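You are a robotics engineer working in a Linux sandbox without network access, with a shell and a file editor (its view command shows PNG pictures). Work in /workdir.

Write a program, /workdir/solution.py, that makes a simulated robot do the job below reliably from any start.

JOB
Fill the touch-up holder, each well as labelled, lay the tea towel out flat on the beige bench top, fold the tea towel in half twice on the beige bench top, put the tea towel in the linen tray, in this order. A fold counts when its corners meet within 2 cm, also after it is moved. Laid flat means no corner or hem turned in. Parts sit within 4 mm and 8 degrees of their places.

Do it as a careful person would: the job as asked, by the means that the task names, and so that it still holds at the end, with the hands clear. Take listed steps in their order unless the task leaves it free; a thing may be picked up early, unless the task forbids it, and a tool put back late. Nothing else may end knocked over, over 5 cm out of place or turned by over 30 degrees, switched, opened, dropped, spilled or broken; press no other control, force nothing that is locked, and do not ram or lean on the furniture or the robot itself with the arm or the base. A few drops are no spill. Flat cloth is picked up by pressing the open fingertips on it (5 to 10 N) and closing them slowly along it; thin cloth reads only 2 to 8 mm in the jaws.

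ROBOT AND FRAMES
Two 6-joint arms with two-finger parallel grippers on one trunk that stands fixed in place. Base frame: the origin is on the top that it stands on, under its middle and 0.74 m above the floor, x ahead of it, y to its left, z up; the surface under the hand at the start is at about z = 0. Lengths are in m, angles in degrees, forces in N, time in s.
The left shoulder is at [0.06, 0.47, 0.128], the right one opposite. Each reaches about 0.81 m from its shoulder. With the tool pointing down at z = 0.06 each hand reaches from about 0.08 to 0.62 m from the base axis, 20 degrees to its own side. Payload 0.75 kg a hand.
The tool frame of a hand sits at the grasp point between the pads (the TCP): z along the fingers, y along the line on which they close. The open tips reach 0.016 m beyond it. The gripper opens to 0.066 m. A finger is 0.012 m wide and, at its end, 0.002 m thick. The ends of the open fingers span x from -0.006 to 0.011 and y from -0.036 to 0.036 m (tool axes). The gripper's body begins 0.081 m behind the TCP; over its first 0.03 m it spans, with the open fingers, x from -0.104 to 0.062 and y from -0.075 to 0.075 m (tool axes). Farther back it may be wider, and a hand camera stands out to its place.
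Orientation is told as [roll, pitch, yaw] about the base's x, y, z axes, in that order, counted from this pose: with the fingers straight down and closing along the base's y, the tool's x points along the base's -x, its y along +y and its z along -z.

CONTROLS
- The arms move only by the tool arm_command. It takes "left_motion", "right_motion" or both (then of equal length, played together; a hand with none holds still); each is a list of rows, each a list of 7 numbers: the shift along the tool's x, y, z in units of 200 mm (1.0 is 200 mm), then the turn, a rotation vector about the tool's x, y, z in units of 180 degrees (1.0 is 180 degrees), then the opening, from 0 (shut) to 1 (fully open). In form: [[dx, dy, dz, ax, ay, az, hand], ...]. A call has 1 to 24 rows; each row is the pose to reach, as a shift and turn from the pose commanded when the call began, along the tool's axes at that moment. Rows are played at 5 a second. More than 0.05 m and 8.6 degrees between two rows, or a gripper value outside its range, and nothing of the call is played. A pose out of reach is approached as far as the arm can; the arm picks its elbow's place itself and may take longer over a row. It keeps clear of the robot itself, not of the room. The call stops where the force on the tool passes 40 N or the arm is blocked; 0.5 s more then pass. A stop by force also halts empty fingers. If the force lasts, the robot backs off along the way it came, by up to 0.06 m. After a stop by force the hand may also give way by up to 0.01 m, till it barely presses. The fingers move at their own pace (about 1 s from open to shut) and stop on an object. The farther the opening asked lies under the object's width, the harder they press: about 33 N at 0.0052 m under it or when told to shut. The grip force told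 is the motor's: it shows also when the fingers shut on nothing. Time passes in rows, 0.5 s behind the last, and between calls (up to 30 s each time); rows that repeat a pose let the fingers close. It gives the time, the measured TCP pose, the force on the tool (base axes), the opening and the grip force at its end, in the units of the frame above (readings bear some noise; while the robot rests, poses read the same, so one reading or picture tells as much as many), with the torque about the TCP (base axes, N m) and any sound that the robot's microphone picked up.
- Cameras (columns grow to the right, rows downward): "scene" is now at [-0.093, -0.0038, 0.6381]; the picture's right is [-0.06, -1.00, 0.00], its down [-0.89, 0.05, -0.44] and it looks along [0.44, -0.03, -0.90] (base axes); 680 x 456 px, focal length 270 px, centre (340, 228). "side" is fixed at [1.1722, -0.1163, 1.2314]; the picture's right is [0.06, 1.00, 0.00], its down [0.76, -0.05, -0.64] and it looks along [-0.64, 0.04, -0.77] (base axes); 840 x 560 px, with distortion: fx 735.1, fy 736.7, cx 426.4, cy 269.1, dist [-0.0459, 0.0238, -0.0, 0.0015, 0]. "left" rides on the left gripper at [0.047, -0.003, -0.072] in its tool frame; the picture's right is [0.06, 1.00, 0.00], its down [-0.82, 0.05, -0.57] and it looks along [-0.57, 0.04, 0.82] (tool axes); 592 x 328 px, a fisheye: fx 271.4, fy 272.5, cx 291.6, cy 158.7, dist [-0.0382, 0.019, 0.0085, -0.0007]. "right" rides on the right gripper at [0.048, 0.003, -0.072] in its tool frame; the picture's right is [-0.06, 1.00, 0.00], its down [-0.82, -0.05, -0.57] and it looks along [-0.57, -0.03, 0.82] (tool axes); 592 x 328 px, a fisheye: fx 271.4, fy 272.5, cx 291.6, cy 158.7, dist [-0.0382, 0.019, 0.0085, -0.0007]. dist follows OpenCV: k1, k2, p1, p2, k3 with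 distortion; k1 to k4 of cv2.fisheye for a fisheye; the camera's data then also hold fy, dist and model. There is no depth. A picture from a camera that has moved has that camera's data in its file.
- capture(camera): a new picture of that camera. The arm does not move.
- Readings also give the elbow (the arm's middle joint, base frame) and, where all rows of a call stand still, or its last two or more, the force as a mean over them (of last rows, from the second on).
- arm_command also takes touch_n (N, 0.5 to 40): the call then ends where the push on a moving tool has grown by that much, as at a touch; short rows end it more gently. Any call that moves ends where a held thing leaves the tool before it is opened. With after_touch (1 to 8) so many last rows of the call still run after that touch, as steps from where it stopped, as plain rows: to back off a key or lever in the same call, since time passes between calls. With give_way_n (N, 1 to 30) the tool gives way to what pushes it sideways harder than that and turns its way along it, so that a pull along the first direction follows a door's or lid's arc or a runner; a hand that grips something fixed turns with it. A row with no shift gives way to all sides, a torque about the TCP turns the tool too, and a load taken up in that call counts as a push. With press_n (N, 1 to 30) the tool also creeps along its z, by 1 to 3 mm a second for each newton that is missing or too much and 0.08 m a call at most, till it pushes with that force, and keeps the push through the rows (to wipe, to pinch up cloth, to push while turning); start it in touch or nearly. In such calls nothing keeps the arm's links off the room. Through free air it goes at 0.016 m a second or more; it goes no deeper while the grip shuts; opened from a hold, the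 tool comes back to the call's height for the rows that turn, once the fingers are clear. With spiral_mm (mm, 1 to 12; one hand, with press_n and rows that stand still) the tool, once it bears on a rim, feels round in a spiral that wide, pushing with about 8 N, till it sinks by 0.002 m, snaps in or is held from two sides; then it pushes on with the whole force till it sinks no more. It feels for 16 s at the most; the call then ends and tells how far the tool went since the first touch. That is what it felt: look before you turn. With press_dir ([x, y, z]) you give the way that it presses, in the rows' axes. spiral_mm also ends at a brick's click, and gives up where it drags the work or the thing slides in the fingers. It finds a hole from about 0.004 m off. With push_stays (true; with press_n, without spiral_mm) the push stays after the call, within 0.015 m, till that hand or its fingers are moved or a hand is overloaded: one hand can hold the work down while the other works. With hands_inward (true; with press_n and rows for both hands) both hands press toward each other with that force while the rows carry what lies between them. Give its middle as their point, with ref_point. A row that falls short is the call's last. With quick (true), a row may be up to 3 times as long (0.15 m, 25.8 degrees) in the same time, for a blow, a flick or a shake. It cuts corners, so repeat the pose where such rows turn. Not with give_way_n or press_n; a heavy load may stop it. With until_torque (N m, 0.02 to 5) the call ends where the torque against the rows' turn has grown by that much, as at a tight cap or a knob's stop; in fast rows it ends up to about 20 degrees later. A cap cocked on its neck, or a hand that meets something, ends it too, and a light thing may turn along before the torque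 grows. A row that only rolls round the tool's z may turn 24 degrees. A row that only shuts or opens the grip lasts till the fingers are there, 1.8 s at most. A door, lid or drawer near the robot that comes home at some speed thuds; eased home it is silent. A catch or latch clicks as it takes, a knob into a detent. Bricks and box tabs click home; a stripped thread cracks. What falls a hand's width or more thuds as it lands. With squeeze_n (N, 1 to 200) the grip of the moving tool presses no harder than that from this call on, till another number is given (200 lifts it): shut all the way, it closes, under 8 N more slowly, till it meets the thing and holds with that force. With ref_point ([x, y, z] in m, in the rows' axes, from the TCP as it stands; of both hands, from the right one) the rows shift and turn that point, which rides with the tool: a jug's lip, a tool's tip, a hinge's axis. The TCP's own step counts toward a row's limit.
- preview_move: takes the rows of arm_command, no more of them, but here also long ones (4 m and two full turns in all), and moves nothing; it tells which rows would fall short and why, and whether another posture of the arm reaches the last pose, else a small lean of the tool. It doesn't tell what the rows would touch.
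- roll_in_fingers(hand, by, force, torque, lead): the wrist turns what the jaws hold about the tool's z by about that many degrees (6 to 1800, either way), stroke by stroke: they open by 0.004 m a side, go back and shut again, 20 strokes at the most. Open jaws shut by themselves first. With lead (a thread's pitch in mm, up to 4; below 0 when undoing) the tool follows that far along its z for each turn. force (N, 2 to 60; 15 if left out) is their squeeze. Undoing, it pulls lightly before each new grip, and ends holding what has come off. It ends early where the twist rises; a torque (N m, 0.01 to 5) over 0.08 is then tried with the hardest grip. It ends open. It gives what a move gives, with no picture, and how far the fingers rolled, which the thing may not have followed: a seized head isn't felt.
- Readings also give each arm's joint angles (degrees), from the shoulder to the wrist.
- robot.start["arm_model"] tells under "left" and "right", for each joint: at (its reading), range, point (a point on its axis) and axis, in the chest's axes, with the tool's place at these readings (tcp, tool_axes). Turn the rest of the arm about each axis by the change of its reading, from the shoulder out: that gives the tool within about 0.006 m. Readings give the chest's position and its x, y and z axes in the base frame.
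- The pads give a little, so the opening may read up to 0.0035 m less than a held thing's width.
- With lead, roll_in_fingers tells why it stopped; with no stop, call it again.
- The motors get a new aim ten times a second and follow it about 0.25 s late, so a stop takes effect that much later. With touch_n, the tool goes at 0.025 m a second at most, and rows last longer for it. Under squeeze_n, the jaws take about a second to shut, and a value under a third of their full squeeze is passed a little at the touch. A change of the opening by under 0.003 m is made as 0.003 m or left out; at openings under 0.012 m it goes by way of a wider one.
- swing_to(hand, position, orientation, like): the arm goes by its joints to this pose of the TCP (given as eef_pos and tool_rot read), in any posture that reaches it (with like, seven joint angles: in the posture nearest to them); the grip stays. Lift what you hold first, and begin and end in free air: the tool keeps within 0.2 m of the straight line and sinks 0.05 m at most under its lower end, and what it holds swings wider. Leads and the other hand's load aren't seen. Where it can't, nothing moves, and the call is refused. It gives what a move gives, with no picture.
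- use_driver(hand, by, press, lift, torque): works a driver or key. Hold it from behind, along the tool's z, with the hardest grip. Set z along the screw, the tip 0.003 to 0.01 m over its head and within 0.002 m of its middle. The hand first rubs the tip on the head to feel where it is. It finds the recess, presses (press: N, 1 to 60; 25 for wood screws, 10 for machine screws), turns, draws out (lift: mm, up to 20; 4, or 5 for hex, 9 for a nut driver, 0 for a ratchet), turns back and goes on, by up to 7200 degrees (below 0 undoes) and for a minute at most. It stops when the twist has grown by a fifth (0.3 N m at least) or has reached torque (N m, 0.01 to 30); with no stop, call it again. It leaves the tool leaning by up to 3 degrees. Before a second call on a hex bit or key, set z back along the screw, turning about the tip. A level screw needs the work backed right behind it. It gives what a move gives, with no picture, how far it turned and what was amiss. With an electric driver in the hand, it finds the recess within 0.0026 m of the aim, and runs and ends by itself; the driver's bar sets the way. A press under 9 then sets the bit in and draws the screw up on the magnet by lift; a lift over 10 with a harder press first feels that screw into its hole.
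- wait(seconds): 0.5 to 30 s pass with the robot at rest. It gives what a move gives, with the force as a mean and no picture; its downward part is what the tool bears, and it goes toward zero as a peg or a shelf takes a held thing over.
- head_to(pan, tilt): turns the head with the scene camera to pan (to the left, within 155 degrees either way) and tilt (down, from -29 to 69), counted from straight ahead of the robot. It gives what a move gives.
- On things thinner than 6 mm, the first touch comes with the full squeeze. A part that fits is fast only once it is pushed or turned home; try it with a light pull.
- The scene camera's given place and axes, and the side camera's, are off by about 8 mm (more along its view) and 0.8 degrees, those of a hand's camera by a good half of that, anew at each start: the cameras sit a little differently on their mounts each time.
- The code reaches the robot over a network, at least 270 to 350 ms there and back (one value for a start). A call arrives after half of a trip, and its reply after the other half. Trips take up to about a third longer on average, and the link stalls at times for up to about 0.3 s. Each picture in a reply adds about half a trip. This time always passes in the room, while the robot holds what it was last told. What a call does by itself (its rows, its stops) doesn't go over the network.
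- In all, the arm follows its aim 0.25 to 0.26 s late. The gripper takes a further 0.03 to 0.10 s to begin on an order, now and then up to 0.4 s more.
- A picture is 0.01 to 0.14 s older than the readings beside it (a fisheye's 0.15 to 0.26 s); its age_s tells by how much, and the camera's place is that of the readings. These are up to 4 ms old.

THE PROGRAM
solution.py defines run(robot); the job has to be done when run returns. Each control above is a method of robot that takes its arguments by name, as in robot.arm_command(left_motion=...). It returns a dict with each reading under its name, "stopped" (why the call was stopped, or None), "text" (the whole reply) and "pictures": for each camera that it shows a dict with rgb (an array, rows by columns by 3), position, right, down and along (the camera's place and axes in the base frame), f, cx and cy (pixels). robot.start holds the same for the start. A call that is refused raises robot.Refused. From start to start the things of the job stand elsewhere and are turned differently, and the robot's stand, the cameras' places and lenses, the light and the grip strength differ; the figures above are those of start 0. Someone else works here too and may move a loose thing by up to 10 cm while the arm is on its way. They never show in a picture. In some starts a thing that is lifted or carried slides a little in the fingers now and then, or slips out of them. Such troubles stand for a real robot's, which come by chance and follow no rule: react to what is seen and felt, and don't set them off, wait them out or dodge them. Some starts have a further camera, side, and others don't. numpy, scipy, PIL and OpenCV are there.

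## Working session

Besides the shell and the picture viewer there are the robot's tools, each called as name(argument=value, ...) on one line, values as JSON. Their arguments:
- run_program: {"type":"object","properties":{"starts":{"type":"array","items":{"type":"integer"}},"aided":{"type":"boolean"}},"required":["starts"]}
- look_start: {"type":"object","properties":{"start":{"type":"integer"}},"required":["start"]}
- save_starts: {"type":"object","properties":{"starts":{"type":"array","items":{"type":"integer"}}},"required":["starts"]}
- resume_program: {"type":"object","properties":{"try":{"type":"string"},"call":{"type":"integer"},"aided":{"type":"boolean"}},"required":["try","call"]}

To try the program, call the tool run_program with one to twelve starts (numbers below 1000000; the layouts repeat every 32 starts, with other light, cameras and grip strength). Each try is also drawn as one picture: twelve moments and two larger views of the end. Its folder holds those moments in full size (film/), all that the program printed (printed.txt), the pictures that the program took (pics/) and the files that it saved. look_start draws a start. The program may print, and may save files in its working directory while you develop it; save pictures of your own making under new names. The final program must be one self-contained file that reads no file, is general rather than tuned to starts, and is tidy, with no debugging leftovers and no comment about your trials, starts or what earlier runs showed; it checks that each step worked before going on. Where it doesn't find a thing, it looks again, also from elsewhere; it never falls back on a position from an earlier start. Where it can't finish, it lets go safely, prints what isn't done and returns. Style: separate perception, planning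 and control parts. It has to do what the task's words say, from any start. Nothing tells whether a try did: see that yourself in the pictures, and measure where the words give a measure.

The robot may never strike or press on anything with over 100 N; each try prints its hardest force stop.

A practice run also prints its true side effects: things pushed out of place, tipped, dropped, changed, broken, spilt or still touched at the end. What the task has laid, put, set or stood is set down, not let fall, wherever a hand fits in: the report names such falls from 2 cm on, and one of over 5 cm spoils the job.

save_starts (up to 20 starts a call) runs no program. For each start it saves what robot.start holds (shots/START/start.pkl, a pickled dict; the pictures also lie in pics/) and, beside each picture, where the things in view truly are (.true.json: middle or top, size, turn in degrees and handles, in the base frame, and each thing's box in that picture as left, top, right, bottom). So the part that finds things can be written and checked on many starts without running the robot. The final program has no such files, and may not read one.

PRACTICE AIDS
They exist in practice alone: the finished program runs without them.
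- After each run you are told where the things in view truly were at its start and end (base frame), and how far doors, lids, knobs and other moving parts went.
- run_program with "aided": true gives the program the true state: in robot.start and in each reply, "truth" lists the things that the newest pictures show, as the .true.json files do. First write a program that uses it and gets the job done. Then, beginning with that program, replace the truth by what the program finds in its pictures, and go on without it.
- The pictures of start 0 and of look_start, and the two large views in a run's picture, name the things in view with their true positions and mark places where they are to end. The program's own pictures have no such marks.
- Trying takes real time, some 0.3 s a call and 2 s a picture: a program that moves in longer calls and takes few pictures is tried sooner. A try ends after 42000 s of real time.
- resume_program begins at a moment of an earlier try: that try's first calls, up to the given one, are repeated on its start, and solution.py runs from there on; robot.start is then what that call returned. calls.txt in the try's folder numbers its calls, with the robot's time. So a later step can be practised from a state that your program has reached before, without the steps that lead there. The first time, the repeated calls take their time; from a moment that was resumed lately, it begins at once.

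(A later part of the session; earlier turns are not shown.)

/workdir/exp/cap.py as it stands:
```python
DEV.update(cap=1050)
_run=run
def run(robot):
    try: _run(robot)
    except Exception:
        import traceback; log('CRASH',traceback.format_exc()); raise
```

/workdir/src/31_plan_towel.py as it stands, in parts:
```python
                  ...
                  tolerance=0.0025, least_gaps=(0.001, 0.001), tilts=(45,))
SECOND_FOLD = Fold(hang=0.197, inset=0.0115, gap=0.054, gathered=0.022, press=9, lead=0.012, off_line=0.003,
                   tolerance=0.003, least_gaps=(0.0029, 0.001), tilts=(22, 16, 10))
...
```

View /workdir/tmp/a.png

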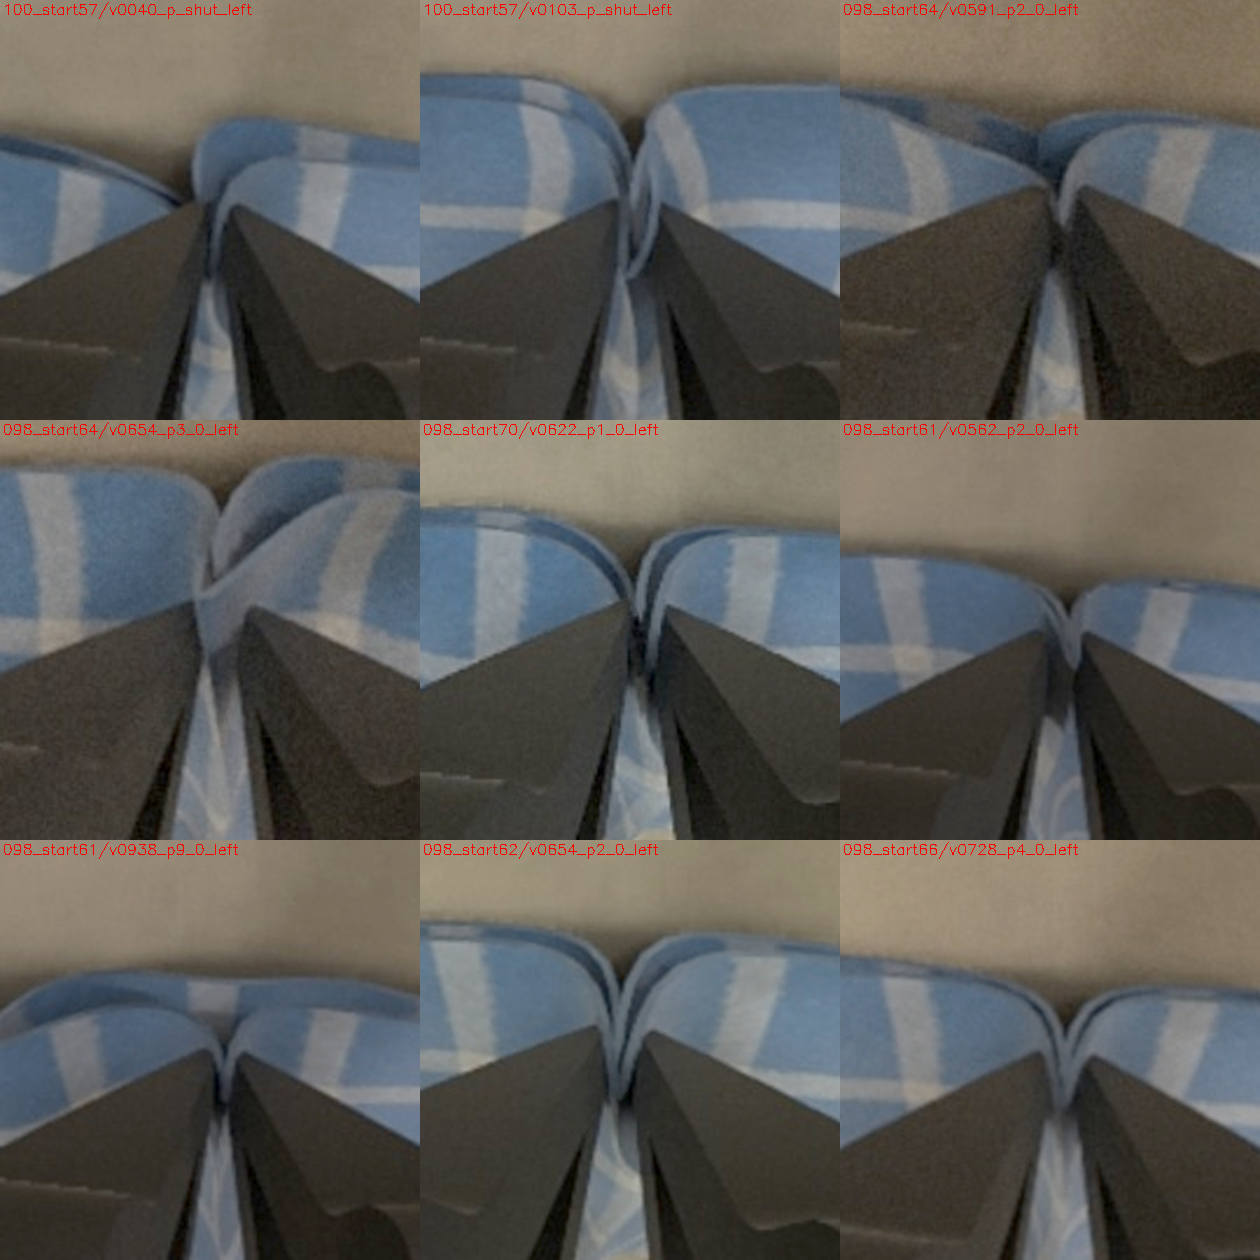

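```bash
cd /workdir; sed -i 's/hang=0.197, inset=0.0115/hang=0.197, inset=0.013/' src/31_plan_towel.py; sed -i 's/cap=1050/cap=1500/' exp/cap.py; python3 build.py dev exp/cap.py; cat dev/fake.py | head -60
```

```text
built dev 3310 lines
from rooms import *
import sol
class Fake:
    class Refused(Exception): pass
    def __init__(s,poses):
        s.k=dict(left=L,right=Rr); s.p=dict(zip(s.k,poses)); s.g=dict(left=0.002,right=0.002); s.start=s.reply(); s.n=0
    def reply(s):
        r=dict(stopped=None)
        for a,k in s.k.items():
            p=s.p[a]; r.update({a+'_eef_pos':p.p,a+'_tool_rot':Rotation.from_matrix(p.R@FINGERS_DOWN).as_euler('xyz',degrees=True),a+'_joint angles':k.to_readings(k.inverse(p)),a+'_finger_gap':s.g[a],a+'_contact_force':[0,0,8],a+'_ft_torque':[0,0,0]})
        return r
    def arm_command(s,**kw):
        json.dumps(kw)
        for a in s.k:
            rows=kw.get(a+'_motion')
            if rows:
                b=q=s.p[a]
                for r in rows:
                    n=compose(b,Pose(np.array(r[:3])*0.2,turn(np.array(r[3:6])*np.pi))); assert length(n.p-q.p)<0.05 and length(turn_between(q.R,n.R))<np.radians(8.6); q=n
                s.p[a]=q; s.g[a]=max(0.002,r[6]*FULL_GAP); print(a,len(rows),tip_of(q).round(3),q.R[:,2].round(2),round(s.g[a],3))
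        return s.reply()
    def swing_to(s,**kw): json.dumps(kw); return s.reply()
if __name__=='__main__':
    room=room_for(0.21,-0.12)
    ps=[reaching(k,np.array([0.492,room.lane+side*0.181,0.038]),pointing_down(side*np.pi/4-side*np.pi/2)) for k,side in ((L,1),(Rr,-1))]
    rig=Rig(Fake(ps)); DEV['robot']=None; h=ClothHands(rig); h.room=room
    h.spill_corners({arm: plan_release(room, Hand(arm.kinematics, arm.pose), unit(FORWARD + side * LEFTWARD)) for arm, side in zip(rig.arms, (1, -1))})
    h.park(*rig.arms)
```

```bash
cd /workdir; python3 dev/tl.py '089*' | grep -v "f0 open" | cut -c1-260; python3 dev/tl.py '090*' | grep -v "f0 open" | cut -c1-260
```

```text
089_start35 F@392 
   [495 888] f1 open 0.52: 
   [514 928] f1 open 0.51: strip 01 4 32 4 03 426 12 422 02 425 13 423 SHUT [0.0042, 0.0067] 
   [565 1030] f2 open 0.26: packet 01 3 32 5 03 5 12 9 02 9 13 5 
   [595 1091] f2 open 0.26: packet 01 5 32 7 03 6 12 10 02 12 13 5 DONE@1101
089_start42 !the cavity paint pot is not where it was { F@398 
   [481 887] f1 open 0.5: 
   [500 929] f1 open 0.51: strip 01 3 32 4 03 417 12 416 02 415 13 417 SHUT [0.0066, 0.0043] 
   [558 1035] f2 open 0.27: packet 01 5 32 27 03 3 12 26 02 29 13 6 REJECT 
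089_start44 F@375 
   [561 1002] f1 open 0.51: 
   [580 1042] f1 open 0.51: strip 01 2 32 7 03 420 12 424 02 426 13 418 SHUT [0.0038, 0.0032] 
   [643 1148] f2 open 0.26: packet 01 3 32 23 03 26 12 6 02 4 13 28 
   [672 1207] f2 open 0.26: packet 01 6 32 5 03 6 12 7 02 2 13 11 DONE@1216
089_start45 F@370 
   [526 941] f1 open 0.51: 
   [545 981] f1 open 0.51: strip 01 2 32 7 03 422 12 426 02 426 13 422 SHUT [0.0024, 0.0036] 
   [603 1087] f2 open 0.3: H Er4.2 C.187 C.426 laid
089_start46 !the polish jar is not where it was {'name' F@367 
089_start47 F@371 
   [666 1194] f1 open 0.51: 
   [685 1234] f1 open 0.51: strip 01 7 32 4 03 419 12 416 02 422 13 413 SHUT [0.0027, 0.0034] 
   [735 1336] f2 open 0.32: H Er1.9 C.204 C.400 laid
089_start48 !the cavity paint pot is not where it was { F@416 
089_start49 F@380 
   [484 870] f1 open 0.52: 
   [503 910] f1 open 0.5: strip 01 3 32 9 03 415 12 419 02 417 13 418 SHUT [0.0029, 0.0027] 
   [575 1033] f2 open 0.32: H Er2.2 C.236 C.422 laid
089_start50 !the primer pot is not where it was {'name' !the primer pot is not where it was {'name' !the primer pot is not where it was {'name' F@399 
089_start51 F@389 
   [543 1004] f1 open 0.51: 
   [562 1044] f1 open 0.5: strip 01 7 32 9 03 410 12 419 02 414 13 415 SHUT [0.0037, 0.0034] 
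   [639 1175] f2 open 0.31: H Er2.2 C.176 C.451 laid
089_start57 F@395 
   [477 866] f1 open 0.51: 
   [496 908] f1 open 0.51: strip 01 6 32 7 03 412 12 417 02 415 13 414 SHUT [0.0024, 0.0027] 
   [554 1018] f2 open 0.31: H Er2.6 C.222 C.429 laid
089_start60 F@399 
   [630 1120] f1 open 0.52: 
   [649 1160] f1 open 0.51: strip 01 4 32 9 03 420 12 425 02 427 13 418 SHUT [0.0027, 0.0032] 
   [700 1255] f2 open 0.31: H Er3.1 C.215 C.318 C.323 C.349 C.322 !no two opposite corners of the towel were 
090_start50 
```

run_program(starts=[81,82,83,84,85,86,87,88,89,90,91,92], aided=true)

```text
start 81: the program ran to its end; ended at 1599 s after 858 calls; force stops 0; side effects: none; picture: runs/101_start81/film.png
truly, at the start (base frame, m): cleaner bottle middle [0.279, 0.28, 0.053], turned 122.0 degrees; swab tube middle [0.359, 0.435, 0.043], turned -115.0 degrees; cavity paint pot middle [0.155, 0.207, 0.03], turned 72.0 degrees; primer pot middle [0.083, 0.323, 0.03], turned -66.0 degrees; thinner bottle middle [0.187, 0.356, 0.04], turned 29.0 degrees; polish jar middle [0.312, 0.191, 0.028], turned 119.0 degrees; grease pot middle [0.261, 0.039, 0.028], turned 12.0 degrees; brush tube middle [0.121, 0.124, 0.043], turned 70.0 degrees; sanding paste pot middle [0.205, 0.123, 0.028], turned 137.0 degrees; tea towel middle [0.367, -0.067, 0.024], its own corners [[0.343, -0.116, 0.001], [0.236, -0.132, 0.009], [0.383, -0.001, 0.001], [0.49, -0.126, 0.002]], 25% lying open; beige bench top top [0.26, -0.07, 0.0], turned 90.0 degrees; tray top [0.41, -0.465, 0.004], turned 90.0 degrees; touch-up holder middle [0.475, 0.27, 0.016], turned 90.0 degrees
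truly, at the end (base frame, m): cleaner bottle middle [0.408, 0.211, 0.059], turned 116.0 degrees; swab tube middle [0.408, 0.27, 0.049], turned -138.0 degrees; cavity paint pot middle [0.41, 0.329, 0.036], turned 122.0 degrees; primer pot middle [0.469, 0.211, 0.036], turned -16.0 degrees; thinner bottle middle [0.469, 0.27, 0.046], turned 27.0 degrees; polish jar middle [0.471, 0.329, 0.034], turned 149.0 degrees; grease pot middle [0.532, 0.209, 0.034], turned 49.0 degrees; brush tube middle [0.531, 0.269, 0.049], turned 127.0 degrees; sanding paste pot middle [0.53, 0.329, 0.034], turned 178.0 degrees; tea towel middle [0.403, -0.095, 0.001], its own corners [[0.557, -0.298, 0.002], [0.271, -0.308, 0.003], [0.249, 0.116, 0.001], [0.527, 0.112, 0.012]], 99% lying open; beige bench top top [0.26, -0.07, 0.0], turned 90.0 degrees; tray top [0.41, -0.465, 0.004], turned 90.0 degrees; linen tray middle [0.41, -0.465, 0.015], turned 90.0 degrees; steel parts dish middle [0.12, 0.76, 0.191], turned 90.0 degrees; touch-up holder middle [0.475, 0.27, 0.016], turned 90.0 degrees
Stopped, as cap. Not done: laying the towel flat and folding it, folding the towel again, putting the towel in the tray.

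start 82: the program ran to its end; ended at 1541 s after 801 calls; force stops 0; side effects: none; picture: runs/101_start82/film.png
truly, at the start (base frame, m): cleaner bottle middle [0.428, 0.373, 0.053], turned 170.0 degrees; swab tube middle [0.322, 0.067, 0.043], turned 44.0 degrees; cavity paint pot middle [0.287, 0.193, 0.03], turned -174.0 degrees; primer pot middle [0.249, 0.277, 0.03], turned 84.0 degrees; thinner bottle middle [0.18, 0.378, 0.04], turned 47.0 degrees; polish jar middle [0.131, 0.014, 0.028], turned 37.0 degrees; grease pot middle [0.22, -0.019, 0.028], turned -155.0 degrees; brush tube middle [0.09, 0.089, 0.043], turned 175.0 degrees; sanding paste pot middle [0.247, 0.422, 0.028], turned -154.0 degrees; tea towel middle [0.348, -0.139, 0.023], its own corners [[0.327, -0.181, 0.001], [0.214, -0.19, 0.013], [0.417, -0.078, 0.03], [0.458, -0.226, 0.002]], 25% lying open; beige bench top top [0.21, -0.12, 0.0], turned 90.0 degrees; tray top [0.36, -0.515, 0.004], turned 90.0 degrees; touch-up holder middle [0.425, 0.22, 0.016], turned 90.0 degrees
truly, at the end (base frame, m): cleaner bottle middle [0.359, 0.161, 0.059], turned 143.0 degrees; swab tube middle [0.36, 0.22, 0.049], turned 61.0 degrees; cavity paint pot middle [0.362, 0.279, 0.036], turned -156.0 degrees; primer pot middle [0.42, 0.16, 0.036], turned 87.0 degrees; thinner bottle middle [0.42, 0.22, 0.046], turned 29.0 degrees; polish jar middle [0.422, 0.28, 0.034], turned 93.0 degrees; grease pot middle [0.482, 0.159, 0.034], turned -115.0 degrees; brush tube middle [0.481, 0.22, 0.049], turned -131.0 degrees; sanding paste pot middle [0.484, 0.278, 0.034], turned -165.0 degrees; tea towel middle [0.402, -0.138, 0.001], its own corners [[0.264, -0.354, 0.005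], [0.553, -0.339, 0.001], [0.536, 0.08, 0.001], [0.254, 0.068, 0.004]], 99% lying open; beige bench top top [0.21, -0.12, 0.0], turned 90.0 degrees; tray top [0.36, -0.515, 0.004], turned 90.0 degrees; linen tray middle [0.36, -0.515, 0.015], turned 90.0 degrees; steel parts dish middle [0.07, 0.71, 0.191], turned 90.0 degrees; touch-up holder middle [0.426, 0.219, 0.016], turned 90.0 degrees
Stopped, as cap. Not done: laying the towel flat and folding it, folding the towel again, putting the towel in the tray.

start 83: the program ran to its end; ended at 1604 s after 915 calls; force stops 0; side effects: none; picture: runs/101_start83/film.png
truly, at the start (base frame, m): cleaner bottle middle [0.223, 0.004, 0.053], turned -77.0 degrees; swab tube middle [0.147, 0.217, 0.043], turned -149.0 degrees; cavity paint pot middle [0.199, 0.312, 0.03], turned 56.0 degrees; primer pot middle [0.089, 0.237, 0.03], turned -137.0 degrees; thinner bottle middle [0.07, 0.105, 0.04], turned 56.0 degrees; polish jar middle [0.247, 0.087, 0.028], turned -155.0 degrees; grease pot middle [0.067, 0.299, 0.028], turned -73.0 degrees; brush tube middle [0.226, 0.39, 0.043], turned 4.0 degrees; sanding paste pot middle [0.23, 0.212, 0.028], turned -112.0 degrees; tea towel middle [0.373, -0.113, 0.021], its own corners [[0.365, -0.158, 0.001], [0.271, -0.212, 0.015], [0.366, -0.038, 0.001], [0.47, -0.125, 0.003]], 24% lying open; beige bench top top [0.21, -0.12, 0.0], turned 90.0 degrees; tray top [0.36, -0.515, 0.004], turned 90.0 degrees; touch-up holder middle [0.425, 0.22, 0.016], turned 90.0 degrees; linen tray middle [0.36, -0.515, 0.015], turned 90.0 degrees
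truly, at the end (base frame, m): cleaner bottle middle [0.359, 0.161, 0.059], turned -52.0 degrees; swab tube middle [0.358, 0.221, 0.049], turned -119.0 degrees; cavity paint pot middle [0.359, 0.279, 0.036], turned 82.0 degrees; primer pot middle [0.419, 0.161, 0.036], turned -125.0 degrees; thinner bottle middle [0.419, 0.22, 0.046], turned 100.0 degrees; polish jar middle [0.421, 0.279, 0.034], turned -120.0 degrees; grease pot middle [0.481, 0.16, 0.034], turned -24.0 degrees; brush tube middle [0.48, 0.22, 0.049], turned 0.0 degrees; sanding paste pot middle [0.48, 0.28, 0.034], turned -80.0 degrees; tea towel middle [0.35, -0.513, 0.007], its own corners [[0.449, -0.442, 0.015], [0.453, -0.443, 0.009], [0.448, -0.444, 0.007], [0.447, -0.446, 0.005]], 27% lying open; beige bench top top [0.21, -0.12, 0.0], turned 90.0 degrees; tray top [0.36, -0.515, 0.004], turned 90.0 degrees; linen tray middle [0.36, -0.515, 0.015], turned 90.0 degrees; steel parts dish middle [0.07, 0.71, 0.191], turned 90.0 degrees; touch-up holder middle [0.425, 0.22, 0.016], turned 90.0 degrees
Done: the holder is filled, and the towel lies folded twice in the tray.

start 84: the program ran to its end; ended at 1655 s after 873 calls; force stops 0; side effects: none; picture: runs/101_start84/film.png
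truly, at the start (base frame, m): cleaner bottle middle [0.229, 0.176, 0.053], turned 149.0 degrees; swab tube middle [0.251, 0.392, 0.043], turned 112.0 degrees; cavity paint pot middle [0.315, 0.199, 0.03], turned 28.0 degrees; primer pot middle [0.125, 0.118, 0.03], turned -12.0 degrees; thinner bottle middle [0.325, 0.019, 0.04], turned 84.0 degrees; polish jar middle [0.235, 0.291, 0.028], turned -87.0 degrees; grease pot middle [0.252, 0.096, 0.028], turned -82.0 degrees; brush tube middle [0.162, 0.262, 0.043], turned -3.0 degrees; sanding paste pot middle [0.224, -0.067, 0.028], turned -47.0 degrees; tea towel middle [0.412, -0.126, 0.024], its own corners [[0.411, -0.148, 0.001], [0.327, -0.228, 0.012], [0.433, -0.075, 0.001], [0.529, -0.139, 0.001]], 22% lying open; beige bench top top [0.26, -0.12, 0.0], turned 90.0 degrees; tray top [0.41, -0.515, 0.004], turned 90.0 degrees; touch-up holder middle [0.475, 0.22, 0.016], turned 90.0 degrees; linen tray middle [0.41, -0.515, 0.015], turned 90.0 degrees
truly, at the end (base frame, m): cleaner bottle middle [0.409, 0.161, 0.059], turned -178.0 degrees; swab tube middle [0.409, 0.221, 0.049], turned 100.0 degrees; cavity paint pot middle [0.41, 0.279, 0.036], turned 37.0 degrees; primer pot middle [0.469, 0.16, 0.036], turned 30.0 degrees; thinner bottle middle [0.471, 0.219, 0.046], turned 102.0 degrees; polish jar middle [0.47, 0.28, 0.034], turned -77.0 degrees; grease pot middle [0.531, 0.161, 0.034], turned -82.0 degrees; brush tube middle [0.533, 0.22, 0.049], turned 31.0 degrees; sanding paste pot middle [0.532, 0.279, 0.034], turned 4.0 degrees; tea towel middle [0.252, -0.115, 0.006], its own corners [[0.405, -0.218, 0.001], [0.145, -0.333, 0.001], [0.402, -0.012, 0.001], [0.167, 0.118, 0.034]], 58%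 lying open; beige bench top top [0.26, -0.12, 0.0], turned 90.0 degrees; tray top [0.41, -0.515, 0.004], turned 90.0 degrees; linen tray middle [0.41, -0.515, 0.015], turned 90.0 degrees; steel parts dish middle [0.12, 0.71, 0.191], turned 90.0 degrees; touch-up holder middle [0.476, 0.22, 0.016], turned 90.0 degrees; cross-head screwdriver middle [0.04, 0.852, 0.184], turned -175.0 degrees
Stopped, as cap. Not done: laying the towel flat and folding it, folding the towel again, putting the towel in the tray.

start 85: the program ran to its end; ended at 1127 s after 638 calls; force stops 0; side effects: none; picture: runs/101_start85/film.png
truly, at the start (base frame, m): cleaner bottle middle [0.302, 0.069, 0.053], turned 25.0 degrees; swab tube middle [0.276, 0.16, 0.043], turned 76.0 degrees; cavity paint pot middle [0.288, 0.286, 0.03], turned 165.0 degrees; primer pot middle [0.322, 0.346, 0.03], turned -161.0 degrees; thinner bottle middle [0.127, 0.355, 0.04], turned 153.0 degrees; polish jar middle [0.194, 0.205, 0.028], turned 69.0 degrees; grease pot middle [0.475, 0.12, 0.028], turned 167.0 degrees; brush tube middle [0.044, 0.146, 0.043], turned 154.0 degrees; sanding paste pot middle [0.392, 0.399, 0.028], turned -12.0 degrees; tea towel middle [0.449, -0.028, 0.021], its own corners [[0.447, -0.064, 0.001], [0.361, -0.143, 0.012], [0.474, 0.058, 0.001], [0.581, -0.014, 0.006]], 25% lying open; beige bench top top [0.26, -0.07, 0.0], turned 90.0 degrees; tray top [0.41, -0.465, 0.004], turned 90.0 degrees; touch-up holder middle [0.475, 0.27, 0.016], turned 90.0 degrees
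truly, at the end (base frame, m): cleaner bottle middle [0.408, 0.21, 0.059], turned 37.0 degrees; swab tube middle [0.407, 0.27, 0.049], turned 102.0 degrees; cavity paint pot middle [0.407, 0.329, 0.036], turned -177.0 degrees; primer pot middle [0.469, 0.209, 0.036], turned 152.0 degrees; thinner bottle middle [0.469, 0.271, 0.046], turned -152.0 degrees; polish jar middle [0.468, 0.33, 0.034], turned 114.0 degrees; grease pot middle [0.53, 0.21, 0.034], turned 178.0 degrees; brush tube middle [0.529, 0.27, 0.049], turned -135.0 degrees; sanding paste pot middle [0.53, 0.33, 0.034], turned -16.0 degrees; tea towel middle [0.399, -0.463, 0.007], its own corners [[0.499, -0.394, 0.017], [0.506, -0.398, 0.007], [0.501, -0.396, 0.007], [0.498, -0.396, 0.005]], 27% lying open; beige bench top top [0.26, -0.07, 0.0], turned 90.0 degrees; tray top [0.41, -0.465, 0.004], turned 90.0 degrees; linen tray middle [0.41, -0.465, 0.015], turned 90.0 degrees; steel parts dish middle [0.12, 0.76, 0.191], turned 90.0 degrees; touch-up holder middle [0.474, 0.27, 0.016], turned 90.0 degrees
Done: the holder is filled, and the towel lies folded twice in the tray.

start 86: the program ran to its end; ended at 1172 s after 632 calls; force stops 0; side effects: none; picture: runs/101_start86/film.png
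truly, at the start (base frame, m): cleaner bottle middle [0.315, 0.308, 0.053], turned 142.0 degrees; swab tube middle [0.332, 0.387, 0.043], turned 175.0 degrees; cavity paint pot middle [0.183, 0.333, 0.03], turned 35.0 degrees; primer pot middle [0.173, 0.235, 0.03], turned -60.0 degrees; thinner bottle middle [0.266, 0.44, 0.04], turned 174.0 degrees; polish jar middle [0.232, 0.149, 0.028], turned 36.0 degrees; grease pot middle [0.355, 0.454, 0.028], turned 56.0 degrees; brush tube middle [0.051, 0.164, 0.043], turned -69.0 degrees; sanding paste pot middle [0.304, 0.091, 0.028], turned 62.0 degrees; tea towel middle [0.339, -0.054, 0.026], its own corners [[0.329, -0.081, 0.001], [0.229, -0.118, 0.013], [0.335, 0.022, 0.001], [0.467, -0.094, 0.006]], 19% lying open; beige bench top top [0.26, -0.07, 0.0], turned 90.0 degrees; tray top [0.41, -0.465, 0.004], turned 90.0 degrees; touch-up holder middle [0.475, 0.27, 0.016], turned 90.0 degrees
truly, at the end (base frame, m): cleaner bottle middle [0.409, 0.211, 0.059], turned 127.0 degrees; swab tube middle [0.408, 0.271, 0.049], turned -169.0 degrees; cavity paint pot middle [0.408, 0.331, 0.036], turned 58.0 degrees; primer pot middle [0.469, 0.21, 0.036], turned -31.0 degrees; thinner bottle middle [0.471, 0.27, 0.046], turned 136.0 degrees; polish jar middle [0.468, 0.331, 0.034], turned 78.0 degrees; grease pot middle [0.53, 0.21, 0.034], turned -11.0 degrees; brush tube middle [0.531, 0.271, 0.049], turned -2.0 degrees; sanding paste pot middle [0.531, 0.33, 0.034], turned 102.0 degrees; tea towel middle [0.401, -0.463, 0.007], its own corners [[0.503, -0.391, 0.008], [0.505, -0.394, 0.007], [0.499, -0.396, 0.006], [0.497, -0.393, 0.005]], 27% lying open; beige bench top top [0.26, -0.07, 0.0], turned 90.0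 degrees; tray top [0.41, -0.465, 0.004], turned 90.0 degrees; linen tray middle [0.41, -0.465, 0.015], turned 90.0 degrees; touch-up holder middle [0.475, 0.27, 0.016], turned 90.0 degrees
Done: the holder is filled, and the towel lies folded twice in the tray.

start 87: the program ran to its end; ended at 1614 s after 896 calls; force stops 0; side effects: none; picture: runs/101_start87/film.png
truly, at the start (base frame, m): cleaner bottle middle [0.281, 0.411, 0.053], turned 89.0 degrees; swab tube middle [0.125, 0.278, 0.043], turned 59.0 degrees; cavity paint pot middle [0.295, 0.262, 0.03], turned -142.0 degrees; primer pot middle [0.187, 0.37, 0.03], turned -28.0 degrees; thinner bottle middle [0.075, 0.131, 0.04], turned 128.0 degrees; polish jar middle [0.219, 0.069, 0.028], turned -71.0 degrees; grease pot middle [0.274, 0.151, 0.028], turned 45.0 degrees; brush tube middle [0.261, 0.349, 0.043], turned 154.0 degrees; sanding paste pot middle [0.335, 0.0, 0.028], turned 93.0 degrees; tea towel middle [0.436, -0.105, 0.023], its own corners [[0.436, -0.157, 0.001], [0.338, -0.199, 0.011], [0.462, -0.016, 0.004], [0.55, -0.159, 0.001]], 22% lying open; beige bench top top [0.26, -0.07, 0.0], turned 90.0 degrees; tray top [0.41, -0.465, 0.004], turned 90.0 degrees; touch-up holder middle [0.475, 0.27, 0.016], turned 90.0 degrees; linen tray middle [0.41, -0.465, 0.015], turned 90.0 degrees
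truly, at the end (base frame, m): cleaner bottle middle [0.408, 0.211, 0.059], turned 57.0 degrees; swab tube middle [0.408, 0.27, 0.049], turned 99.0 degrees; cavity paint pot middle [0.408, 0.331, 0.036], turned -122.0 degrees; primer pot middle [0.469, 0.211, 0.036], turned -24.0 degrees; thinner bottle middle [0.468, 0.271, 0.046], turned 169.0 degrees; polish jar middle [0.469, 0.33, 0.034], turned -22.0 degrees; grease pot middle [0.53, 0.211, 0.034], turned 53.0 degrees; brush tube middle [0.531, 0.27, 0.049], turned -158.0 degrees; sanding paste pot middle [0.53, 0.33, 0.034], turned 136.0 degrees; tea towel middle [0.438, -0.096, 0.004], its own corners [[0.397, -0.336, 0.001], [0.522, -0.264, 0.005], [0.534, 0.129, 0.001], [0.252, 0.07, 0.008]], 81% lying open; beige bench top top [0.26, -0.07, 0.0], turned 90.0 degrees; tray top [0.41, -0.465, 0.004], turned 90.0 degrees; linen tray middle [0.41, -0.465, 0.015], turned 90.0 degrees; touch-up holder middle [0.475, 0.27, 0.016], turned 90.0 degrees
Stopped, as cap. Not done: laying the towel flat and folding it, folding the towel again, putting the towel in the tray.

start 88: the program ran to its end; ended at 1633 s after 853 calls; force stops 0; side effects: none; picture: runs/101_start88/film.png
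truly, at the start (base frame, m): cleaner bottle middle [0.258, 0.325, 0.053], turned -90.0 degrees; swab tube middle [0.4, 0.13, 0.043], turned -23.0 degrees; cavity paint pot middle [0.286, 0.458, 0.03], turned 29.0 degrees; primer pot middle [0.267, 0.046, 0.03], turned 78.0 degrees; thinner bottle middle [0.251, 0.26, 0.04], turned 4.0 degrees; polish jar middle [0.154, 0.264, 0.028], turned 37.0 degrees; grease pot middle [0.21, 0.158, 0.028], turned -65.0 degrees; brush tube middle [0.178, 0.426, 0.043], turned 173.0 degrees; sanding paste pot middle [0.155, 0.017, 0.028], turned -17.0 degrees; tea towel middle [0.44, -0.042, 0.021], its own corners [[0.427, -0.069, 0.002], [0.345, -0.149, 0.007], [0.443, 0.052, 0.001], [0.518, -0.059, 0.028]], 24% lying open; beige bench top top [0.26, -0.07, 0.0], turned 90.0 degrees; tray top [0.41, -0.465, 0.004], turned 90.0 degrees; linen tray middle [0.41, -0.465, 0.015], turned 90.0 degrees; touch-up holder middle [0.475, 0.27, 0.016], turned 90.0 degrees
truly, at the end (base frame, m): cleaner bottle middle [0.408, 0.21, 0.059], turned -100.0 degrees; swab tube middle [0.408, 0.27, 0.049], turned -7.0 degrees; cavity paint pot middle [0.408, 0.33, 0.036], turned 10.0 degrees; primer pot middle [0.469, 0.21, 0.036], turned 118.0 degrees; thinner bottle middle [0.47, 0.269, 0.046], turned -94.0 degrees; polish jar middle [0.471, 0.33, 0.034], turned 84.0 degrees; grease pot middle [0.53, 0.209, 0.034], turned -33.0 degrees; brush tube middle [0.53, 0.269, 0.049], turned 139.0 degrees; sanding paste pot middle [0.53, 0.33, 0.034], turned 45.0 degrees; tea towel middle [0.247, -0.072, 0.016], its own corners [[0.415, -0.192, 0.003], [0.137, -0.275, 0.005], [0.262, 0.014, 0.001], [0.187, 0.143, 0.001]], 52% lying open; beige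 bench top top [0.26, -0.07, 0.0], turned 90.0 degrees; tray top [0.41, -0.465, 0.004], turned 90.0 degrees; linen tray middle [0.41, -0.465, 0.015], turned 90.0 degrees; touch-up holder middle [0.475, 0.27, 0.016], turned 90.0 degrees; steel parts dish middle [0.12, 0.76, 0.191], turned 90.0 degrees
Stopped, as cap. Not done: laying the towel flat and folding it, folding the towel again, putting the towel in the tray.

start 89: the program ran to its end; ended at 1519 s after 818 calls; force stops 0; side effects: none; picture: runs/101_start89/film.png
truly, at the start (base frame, m): cleaner bottle middle [0.229, 0.003, 0.053], turned -156.0 degrees; swab tube middle [0.187, 0.34, 0.043], turned 61.0 degrees; cavity paint pot middle [0.213, 0.203, 0.03], turned -113.0 degrees; primer pot middle [0.072, 0.094, 0.03], turned 124.0 degrees; thinner bottle middle [0.241, 0.087, 0.04], turned 11.0 degrees; polish jar middle [0.106, 0.016, 0.028], turned 103.0 degrees; grease pot middle [0.089, 0.256, 0.028], turned 150.0 degrees; brush tube middle [0.074, 0.32, 0.043], turned -172.0 degrees; sanding paste pot middle [0.33, 0.254, 0.028], turned -92.0 degrees; tea towel middle [0.437, -0.105, 0.022], its own corners [[0.431, -0.143, 0.001], [0.332, -0.193, 0.015], [0.477, -0.003, 0.001], [0.537, -0.145, 0.001]], 22% lying open; beige bench top top [0.26, -0.12, 0.0], turned 90.0 degrees; tray top [0.41, -0.515, 0.004], turned 90.0 degrees; touch-up holder middle [0.475, 0.22, 0.016], turned 90.0 degrees
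truly, at the end (base frame, m): cleaner bottle middle [0.408, 0.16, 0.059], turned 23.0 degrees; swab tube middle [0.408, 0.22, 0.049], turned 43.0 degrees; cavity paint pot middle [0.408, 0.28, 0.036], turned -82.0 degrees; primer pot middle [0.471, 0.159, 0.036], turned 176.0 degrees; thinner bottle middle [0.47, 0.219, 0.046], turned 25.0 degrees; polish jar middle [0.47, 0.279, 0.034], turned 153.0 degrees; grease pot middle [0.53, 0.161, 0.034], turned -139.0 degrees; brush tube middle [0.531, 0.22, 0.049], turned -110.0 degrees; sanding paste pot middle [0.531, 0.279, 0.034], turned -75.0 degrees; tea towel middle [0.397, -0.511, 0.008], its own corners [[0.501, -0.441, 0.012], [0.505, -0.447, 0.007], [0.5, -0.445, 0.006], [0.496, -0.449, 0.005]], 27% lying open; beige bench top top [0.26, -0.12, 0.0], turned 90.0 degrees; tray top [0.41, -0.515, 0.004], turned 90.0 degrees; linen tray middle [0.41, -0.515, 0.015], turned 90.0 degrees; steel parts dish middle [0.12, 0.71, 0.191], turned 90.0 degrees; touch-up holder middle [0.475, 0.22, 0.016], turned 90.0 degrees
Done: the holder is filled, and the towel lies folded twice in the tray.

start 90: the program ran to its end; ended at 1537 s after 820 calls; force stops 0; side effects: none; picture: runs/101_start90/film.png
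truly, at the start (base frame, m): cleaner bottle middle [0.003, 0.239, 0.053], turned 9.0 degrees; swab tube middle [0.257, 0.267, 0.043], turned 45.0 degrees; cavity paint pot middle [0.219, 0.161, 0.03], turned -56.0 degrees; primer pot middle [0.161, 0.185, 0.03], turned -174.0 degrees; thinner bottle middle [0.148, 0.3, 0.04], turned 90.0 degrees; polish jar middle [0.124, -0.022, 0.028], turned -85.0 degrees; grease pot middle [0.332, 0.201, 0.028], turned 84.0 degrees; brush tube middle [0.196, -0.019, 0.043], turned 78.0 degrees; sanding paste pot middle [0.301, 0.014, 0.028], turned -129.0 degrees; tea towel middle [0.388, -0.059, 0.024], its own corners [[0.376, -0.089, 0.001], [0.281, -0.152, 0.01], [0.422, 0.034, 0.04], [0.504, -0.077, 0.001]], 23% lying open; beige bench top top [0.26, -0.07, 0.0], turned 90.0 degrees; tray top [0.41, -0.465, 0.004], turned 90.0 degrees; touch-up holder middle [0.475, 0.27, 0.016], turned 90.0 degrees; linen tray middle [0.41, -0.465, 0.015], turned 90.0 degrees
truly, at the end (base frame, m): cleaner bottle middle [0.408, 0.21, 0.059], turned 68.0 degrees; swab tube middle [0.409, 0.269, 0.049], turned 61.0 degrees; cavity paint pot middle [0.409, 0.33, 0.036], turned -15.0 degrees; primer pot middle [0.468, 0.211, 0.036], turned -146.0 degrees; thinner bottle middle [0.47, 0.269, 0.046], turned 106.0 degrees; polish jar middle [0.47, 0.329, 0.034], turned -62.0 degrees; grease pot middle [0.532, 0.21, 0.034], turned 100.0 degrees; brush tube middle [0.531, 0.27, 0.049], turned 127.0 degrees; sanding paste pot middle [0.531, 0.33, 0.034], turned -83.0 degrees; tea towel middle [0.399, -0.072, 0.001], its own corners [[0.248, -0.282, 0.005], [0.534, -0.279, 0.001], [0.555, 0.134, 0.001], [0.264, 0.141, 0.001]], 99% lying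 open; beige bench top top [0.26, -0.07, 0.0], turned 90.0 degrees; tray top [0.41, -0.465, 0.004], turned 90.0 degrees; linen tray middle [0.41, -0.465, 0.015], turned 90.0 degrees; steel parts dish middle [0.12, 0.76, 0.191], turned 90.0 degrees; touch-up holder middle [0.475, 0.27, 0.016], turned 90.0 degrees
Stopped, as cap. Not done: laying the towel flat and folding it, folding the towel again, putting the towel in the tray.

start 91: the program ran to its end; ended at 1598 s after 877 calls; force stops 0; side effects: none; picture: runs/101_start91/film.png
truly, at the start (base frame, m): cleaner bottle middle [0.206, 0.008, 0.053], turned -125.0 degrees; swab tube middle [0.12, 0.351, 0.043], turned -36.0 degrees; cavity paint pot middle [0.244, 0.27, 0.03], turned -151.0 degrees; primer pot middle [0.157, 0.283, 0.03], turned 147.0 degrees; thinner bottle middle [0.214, 0.085, 0.04], turned 107.0 degrees; polish jar middle [0.0, 0.208, 0.028], turned 35.0 degrees; grease pot middle [0.305, 0.064, 0.028], turned -28.0 degrees; brush tube middle [0.061, 0.316, 0.043], turned -98.0 degrees; sanding paste pot middle [0.27, 0.358, 0.028], turned -56.0 degrees; tea towel middle [0.429, -0.059, 0.02], its own corners [[0.387, -0.084, 0.001], [0.293, -0.142, 0.019], [0.468, 0.015, 0.001], [0.507, -0.057, 0.035]], 27% lying open; beige bench top top [0.26, -0.07, 0.0], turned 90.0 degrees; tray top [0.41, -0.465, 0.004], turned 90.0 degrees; touch-up holder middle [0.475, 0.27, 0.016], turned 90.0 degrees
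truly, at the end (base frame, m): cleaner bottle middle [0.411, 0.21, 0.059], turned -100.0 degrees; swab tube middle [0.411, 0.27, 0.049], turned -4.0 degrees; cavity paint pot middle [0.411, 0.33, 0.036], turned -125.0 degrees; primer pot middle [0.47, 0.209, 0.036], turned 177.0 degrees; thinner bottle middle [0.472, 0.268, 0.046], turned 119.0 degrees; polish jar middle [0.474, 0.328, 0.034], turned 117.0 degrees; grease pot middle [0.531, 0.208, 0.034], turned 2.0 degrees; brush tube middle [0.531, 0.268, 0.049], turned -33.0 degrees; sanding paste pot middle [0.535, 0.327, 0.034], turned -42.0 degrees; tea towel middle [0.229, -0.067, 0.007], its own corners [[0.186, -0.305, 0.001], [0.303, -0.23, 0.011], [0.206, 0.144, 0.001], [0.276, -0.053, 0.011]], 47% lying open; beige bench top top [0.26, -0.07, 0.0], turned 90.0 degrees; tray top [0.41, -0.465, 0.004], turned 90.0 degrees; linen tray middle [0.41, -0.465, 0.015], turned 90.0 degrees; steel parts dish middle [0.12, 0.76, 0.191], turned 90.0 degrees; touch-up holder middle [0.477, 0.269, 0.016], turned 89.0 degrees
Stopped, as cap. Not done: laying the towel flat and folding it, folding the towel again, putting the towel in the tray.

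start 92: the program ran to its end; ended at 1361 s after 767 calls; force stops 0; side effects: none; picture: runs/101_start92/film.png
truly, at the start (base frame, m): cleaner bottle middle [0.208, 0.417, 0.053], turned 142.0 degrees; swab tube middle [0.379, 0.403, 0.043], turned 121.0 degrees; cavity paint pot middle [0.253, 0.129, 0.03], turned -174.0 degrees; primer pot middle [0.28, 0.219, 0.03], turned 154.0 degrees; thinner bottle middle [0.038, 0.202, 0.04], turned -46.0 degrees; polish jar middle [0.174, 0.19, 0.028], turned -169.0 degrees; grease pot middle [0.159, 0.35, 0.028], turned 173.0 degrees; brush tube middle [0.128, 0.304, 0.043], turned 41.0 degrees; sanding paste pot middle [0.105, -0.013, 0.028], turned 137.0 degrees; tea towel middle [0.375, -0.023, 0.021], its own corners [[0.368, -0.064, 0.001], [0.282, -0.117, 0.011], [0.382, 0.035, 0.001], [0.49, -0.058, 0.005]], 25% lying open; beige bench top top [0.21, -0.07, 0.0], turned 90.0 degrees; tray top [0.36, -0.465, 0.004], turned 90.0 degrees; touch-up holder middle [0.425, 0.27, 0.016], turned 90.0 degrees
truly, at the end (base frame, m): cleaner bottle middle [0.359, 0.21, 0.059], turned 111.0 degrees; swab tube middle [0.359, 0.269, 0.049], turned 100.0 degrees; cavity paint pot middle [0.36, 0.33, 0.036], turned -89.0 degrees; primer pot middle [0.42, 0.211, 0.036], turned 161.0 degrees; thinner bottle middle [0.42, 0.27, 0.046], turned -1.0 degrees; polish jar middle [0.422, 0.331, 0.034], turned -122.0 degrees; grease pot middle [0.481, 0.209, 0.034], turned -172.0 degrees; brush tube middle [0.483, 0.27, 0.049], turned 83.0 degrees; sanding paste pot middle [0.482, 0.329, 0.034], turned 173.0 degrees; tea towel middle [0.356, -0.459, 0.01], its own corners [[0.455, -0.4, 0.02],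 [0.465, -0.401, 0.009], [0.459, -0.393, 0.01], [0.449, -0.391, 0.005]], 26% lying open; beige bench top top [0.21, -0.07, 0.0], turned 90.0 degrees; tray top [0.36, -0.465, 0.004], turned 90.0 degrees; linen tray middle [0.36, -0.465, 0.015], turned 90.0 degrees; touch-up holder middle [0.425, 0.27, 0.016], turned 90.0 degrees; steel parts dish middle [0.07, 0.76, 0.191], turned 90.0 degrees
Done: the holder is filled, and the towel lies folded twice in the tray.
```

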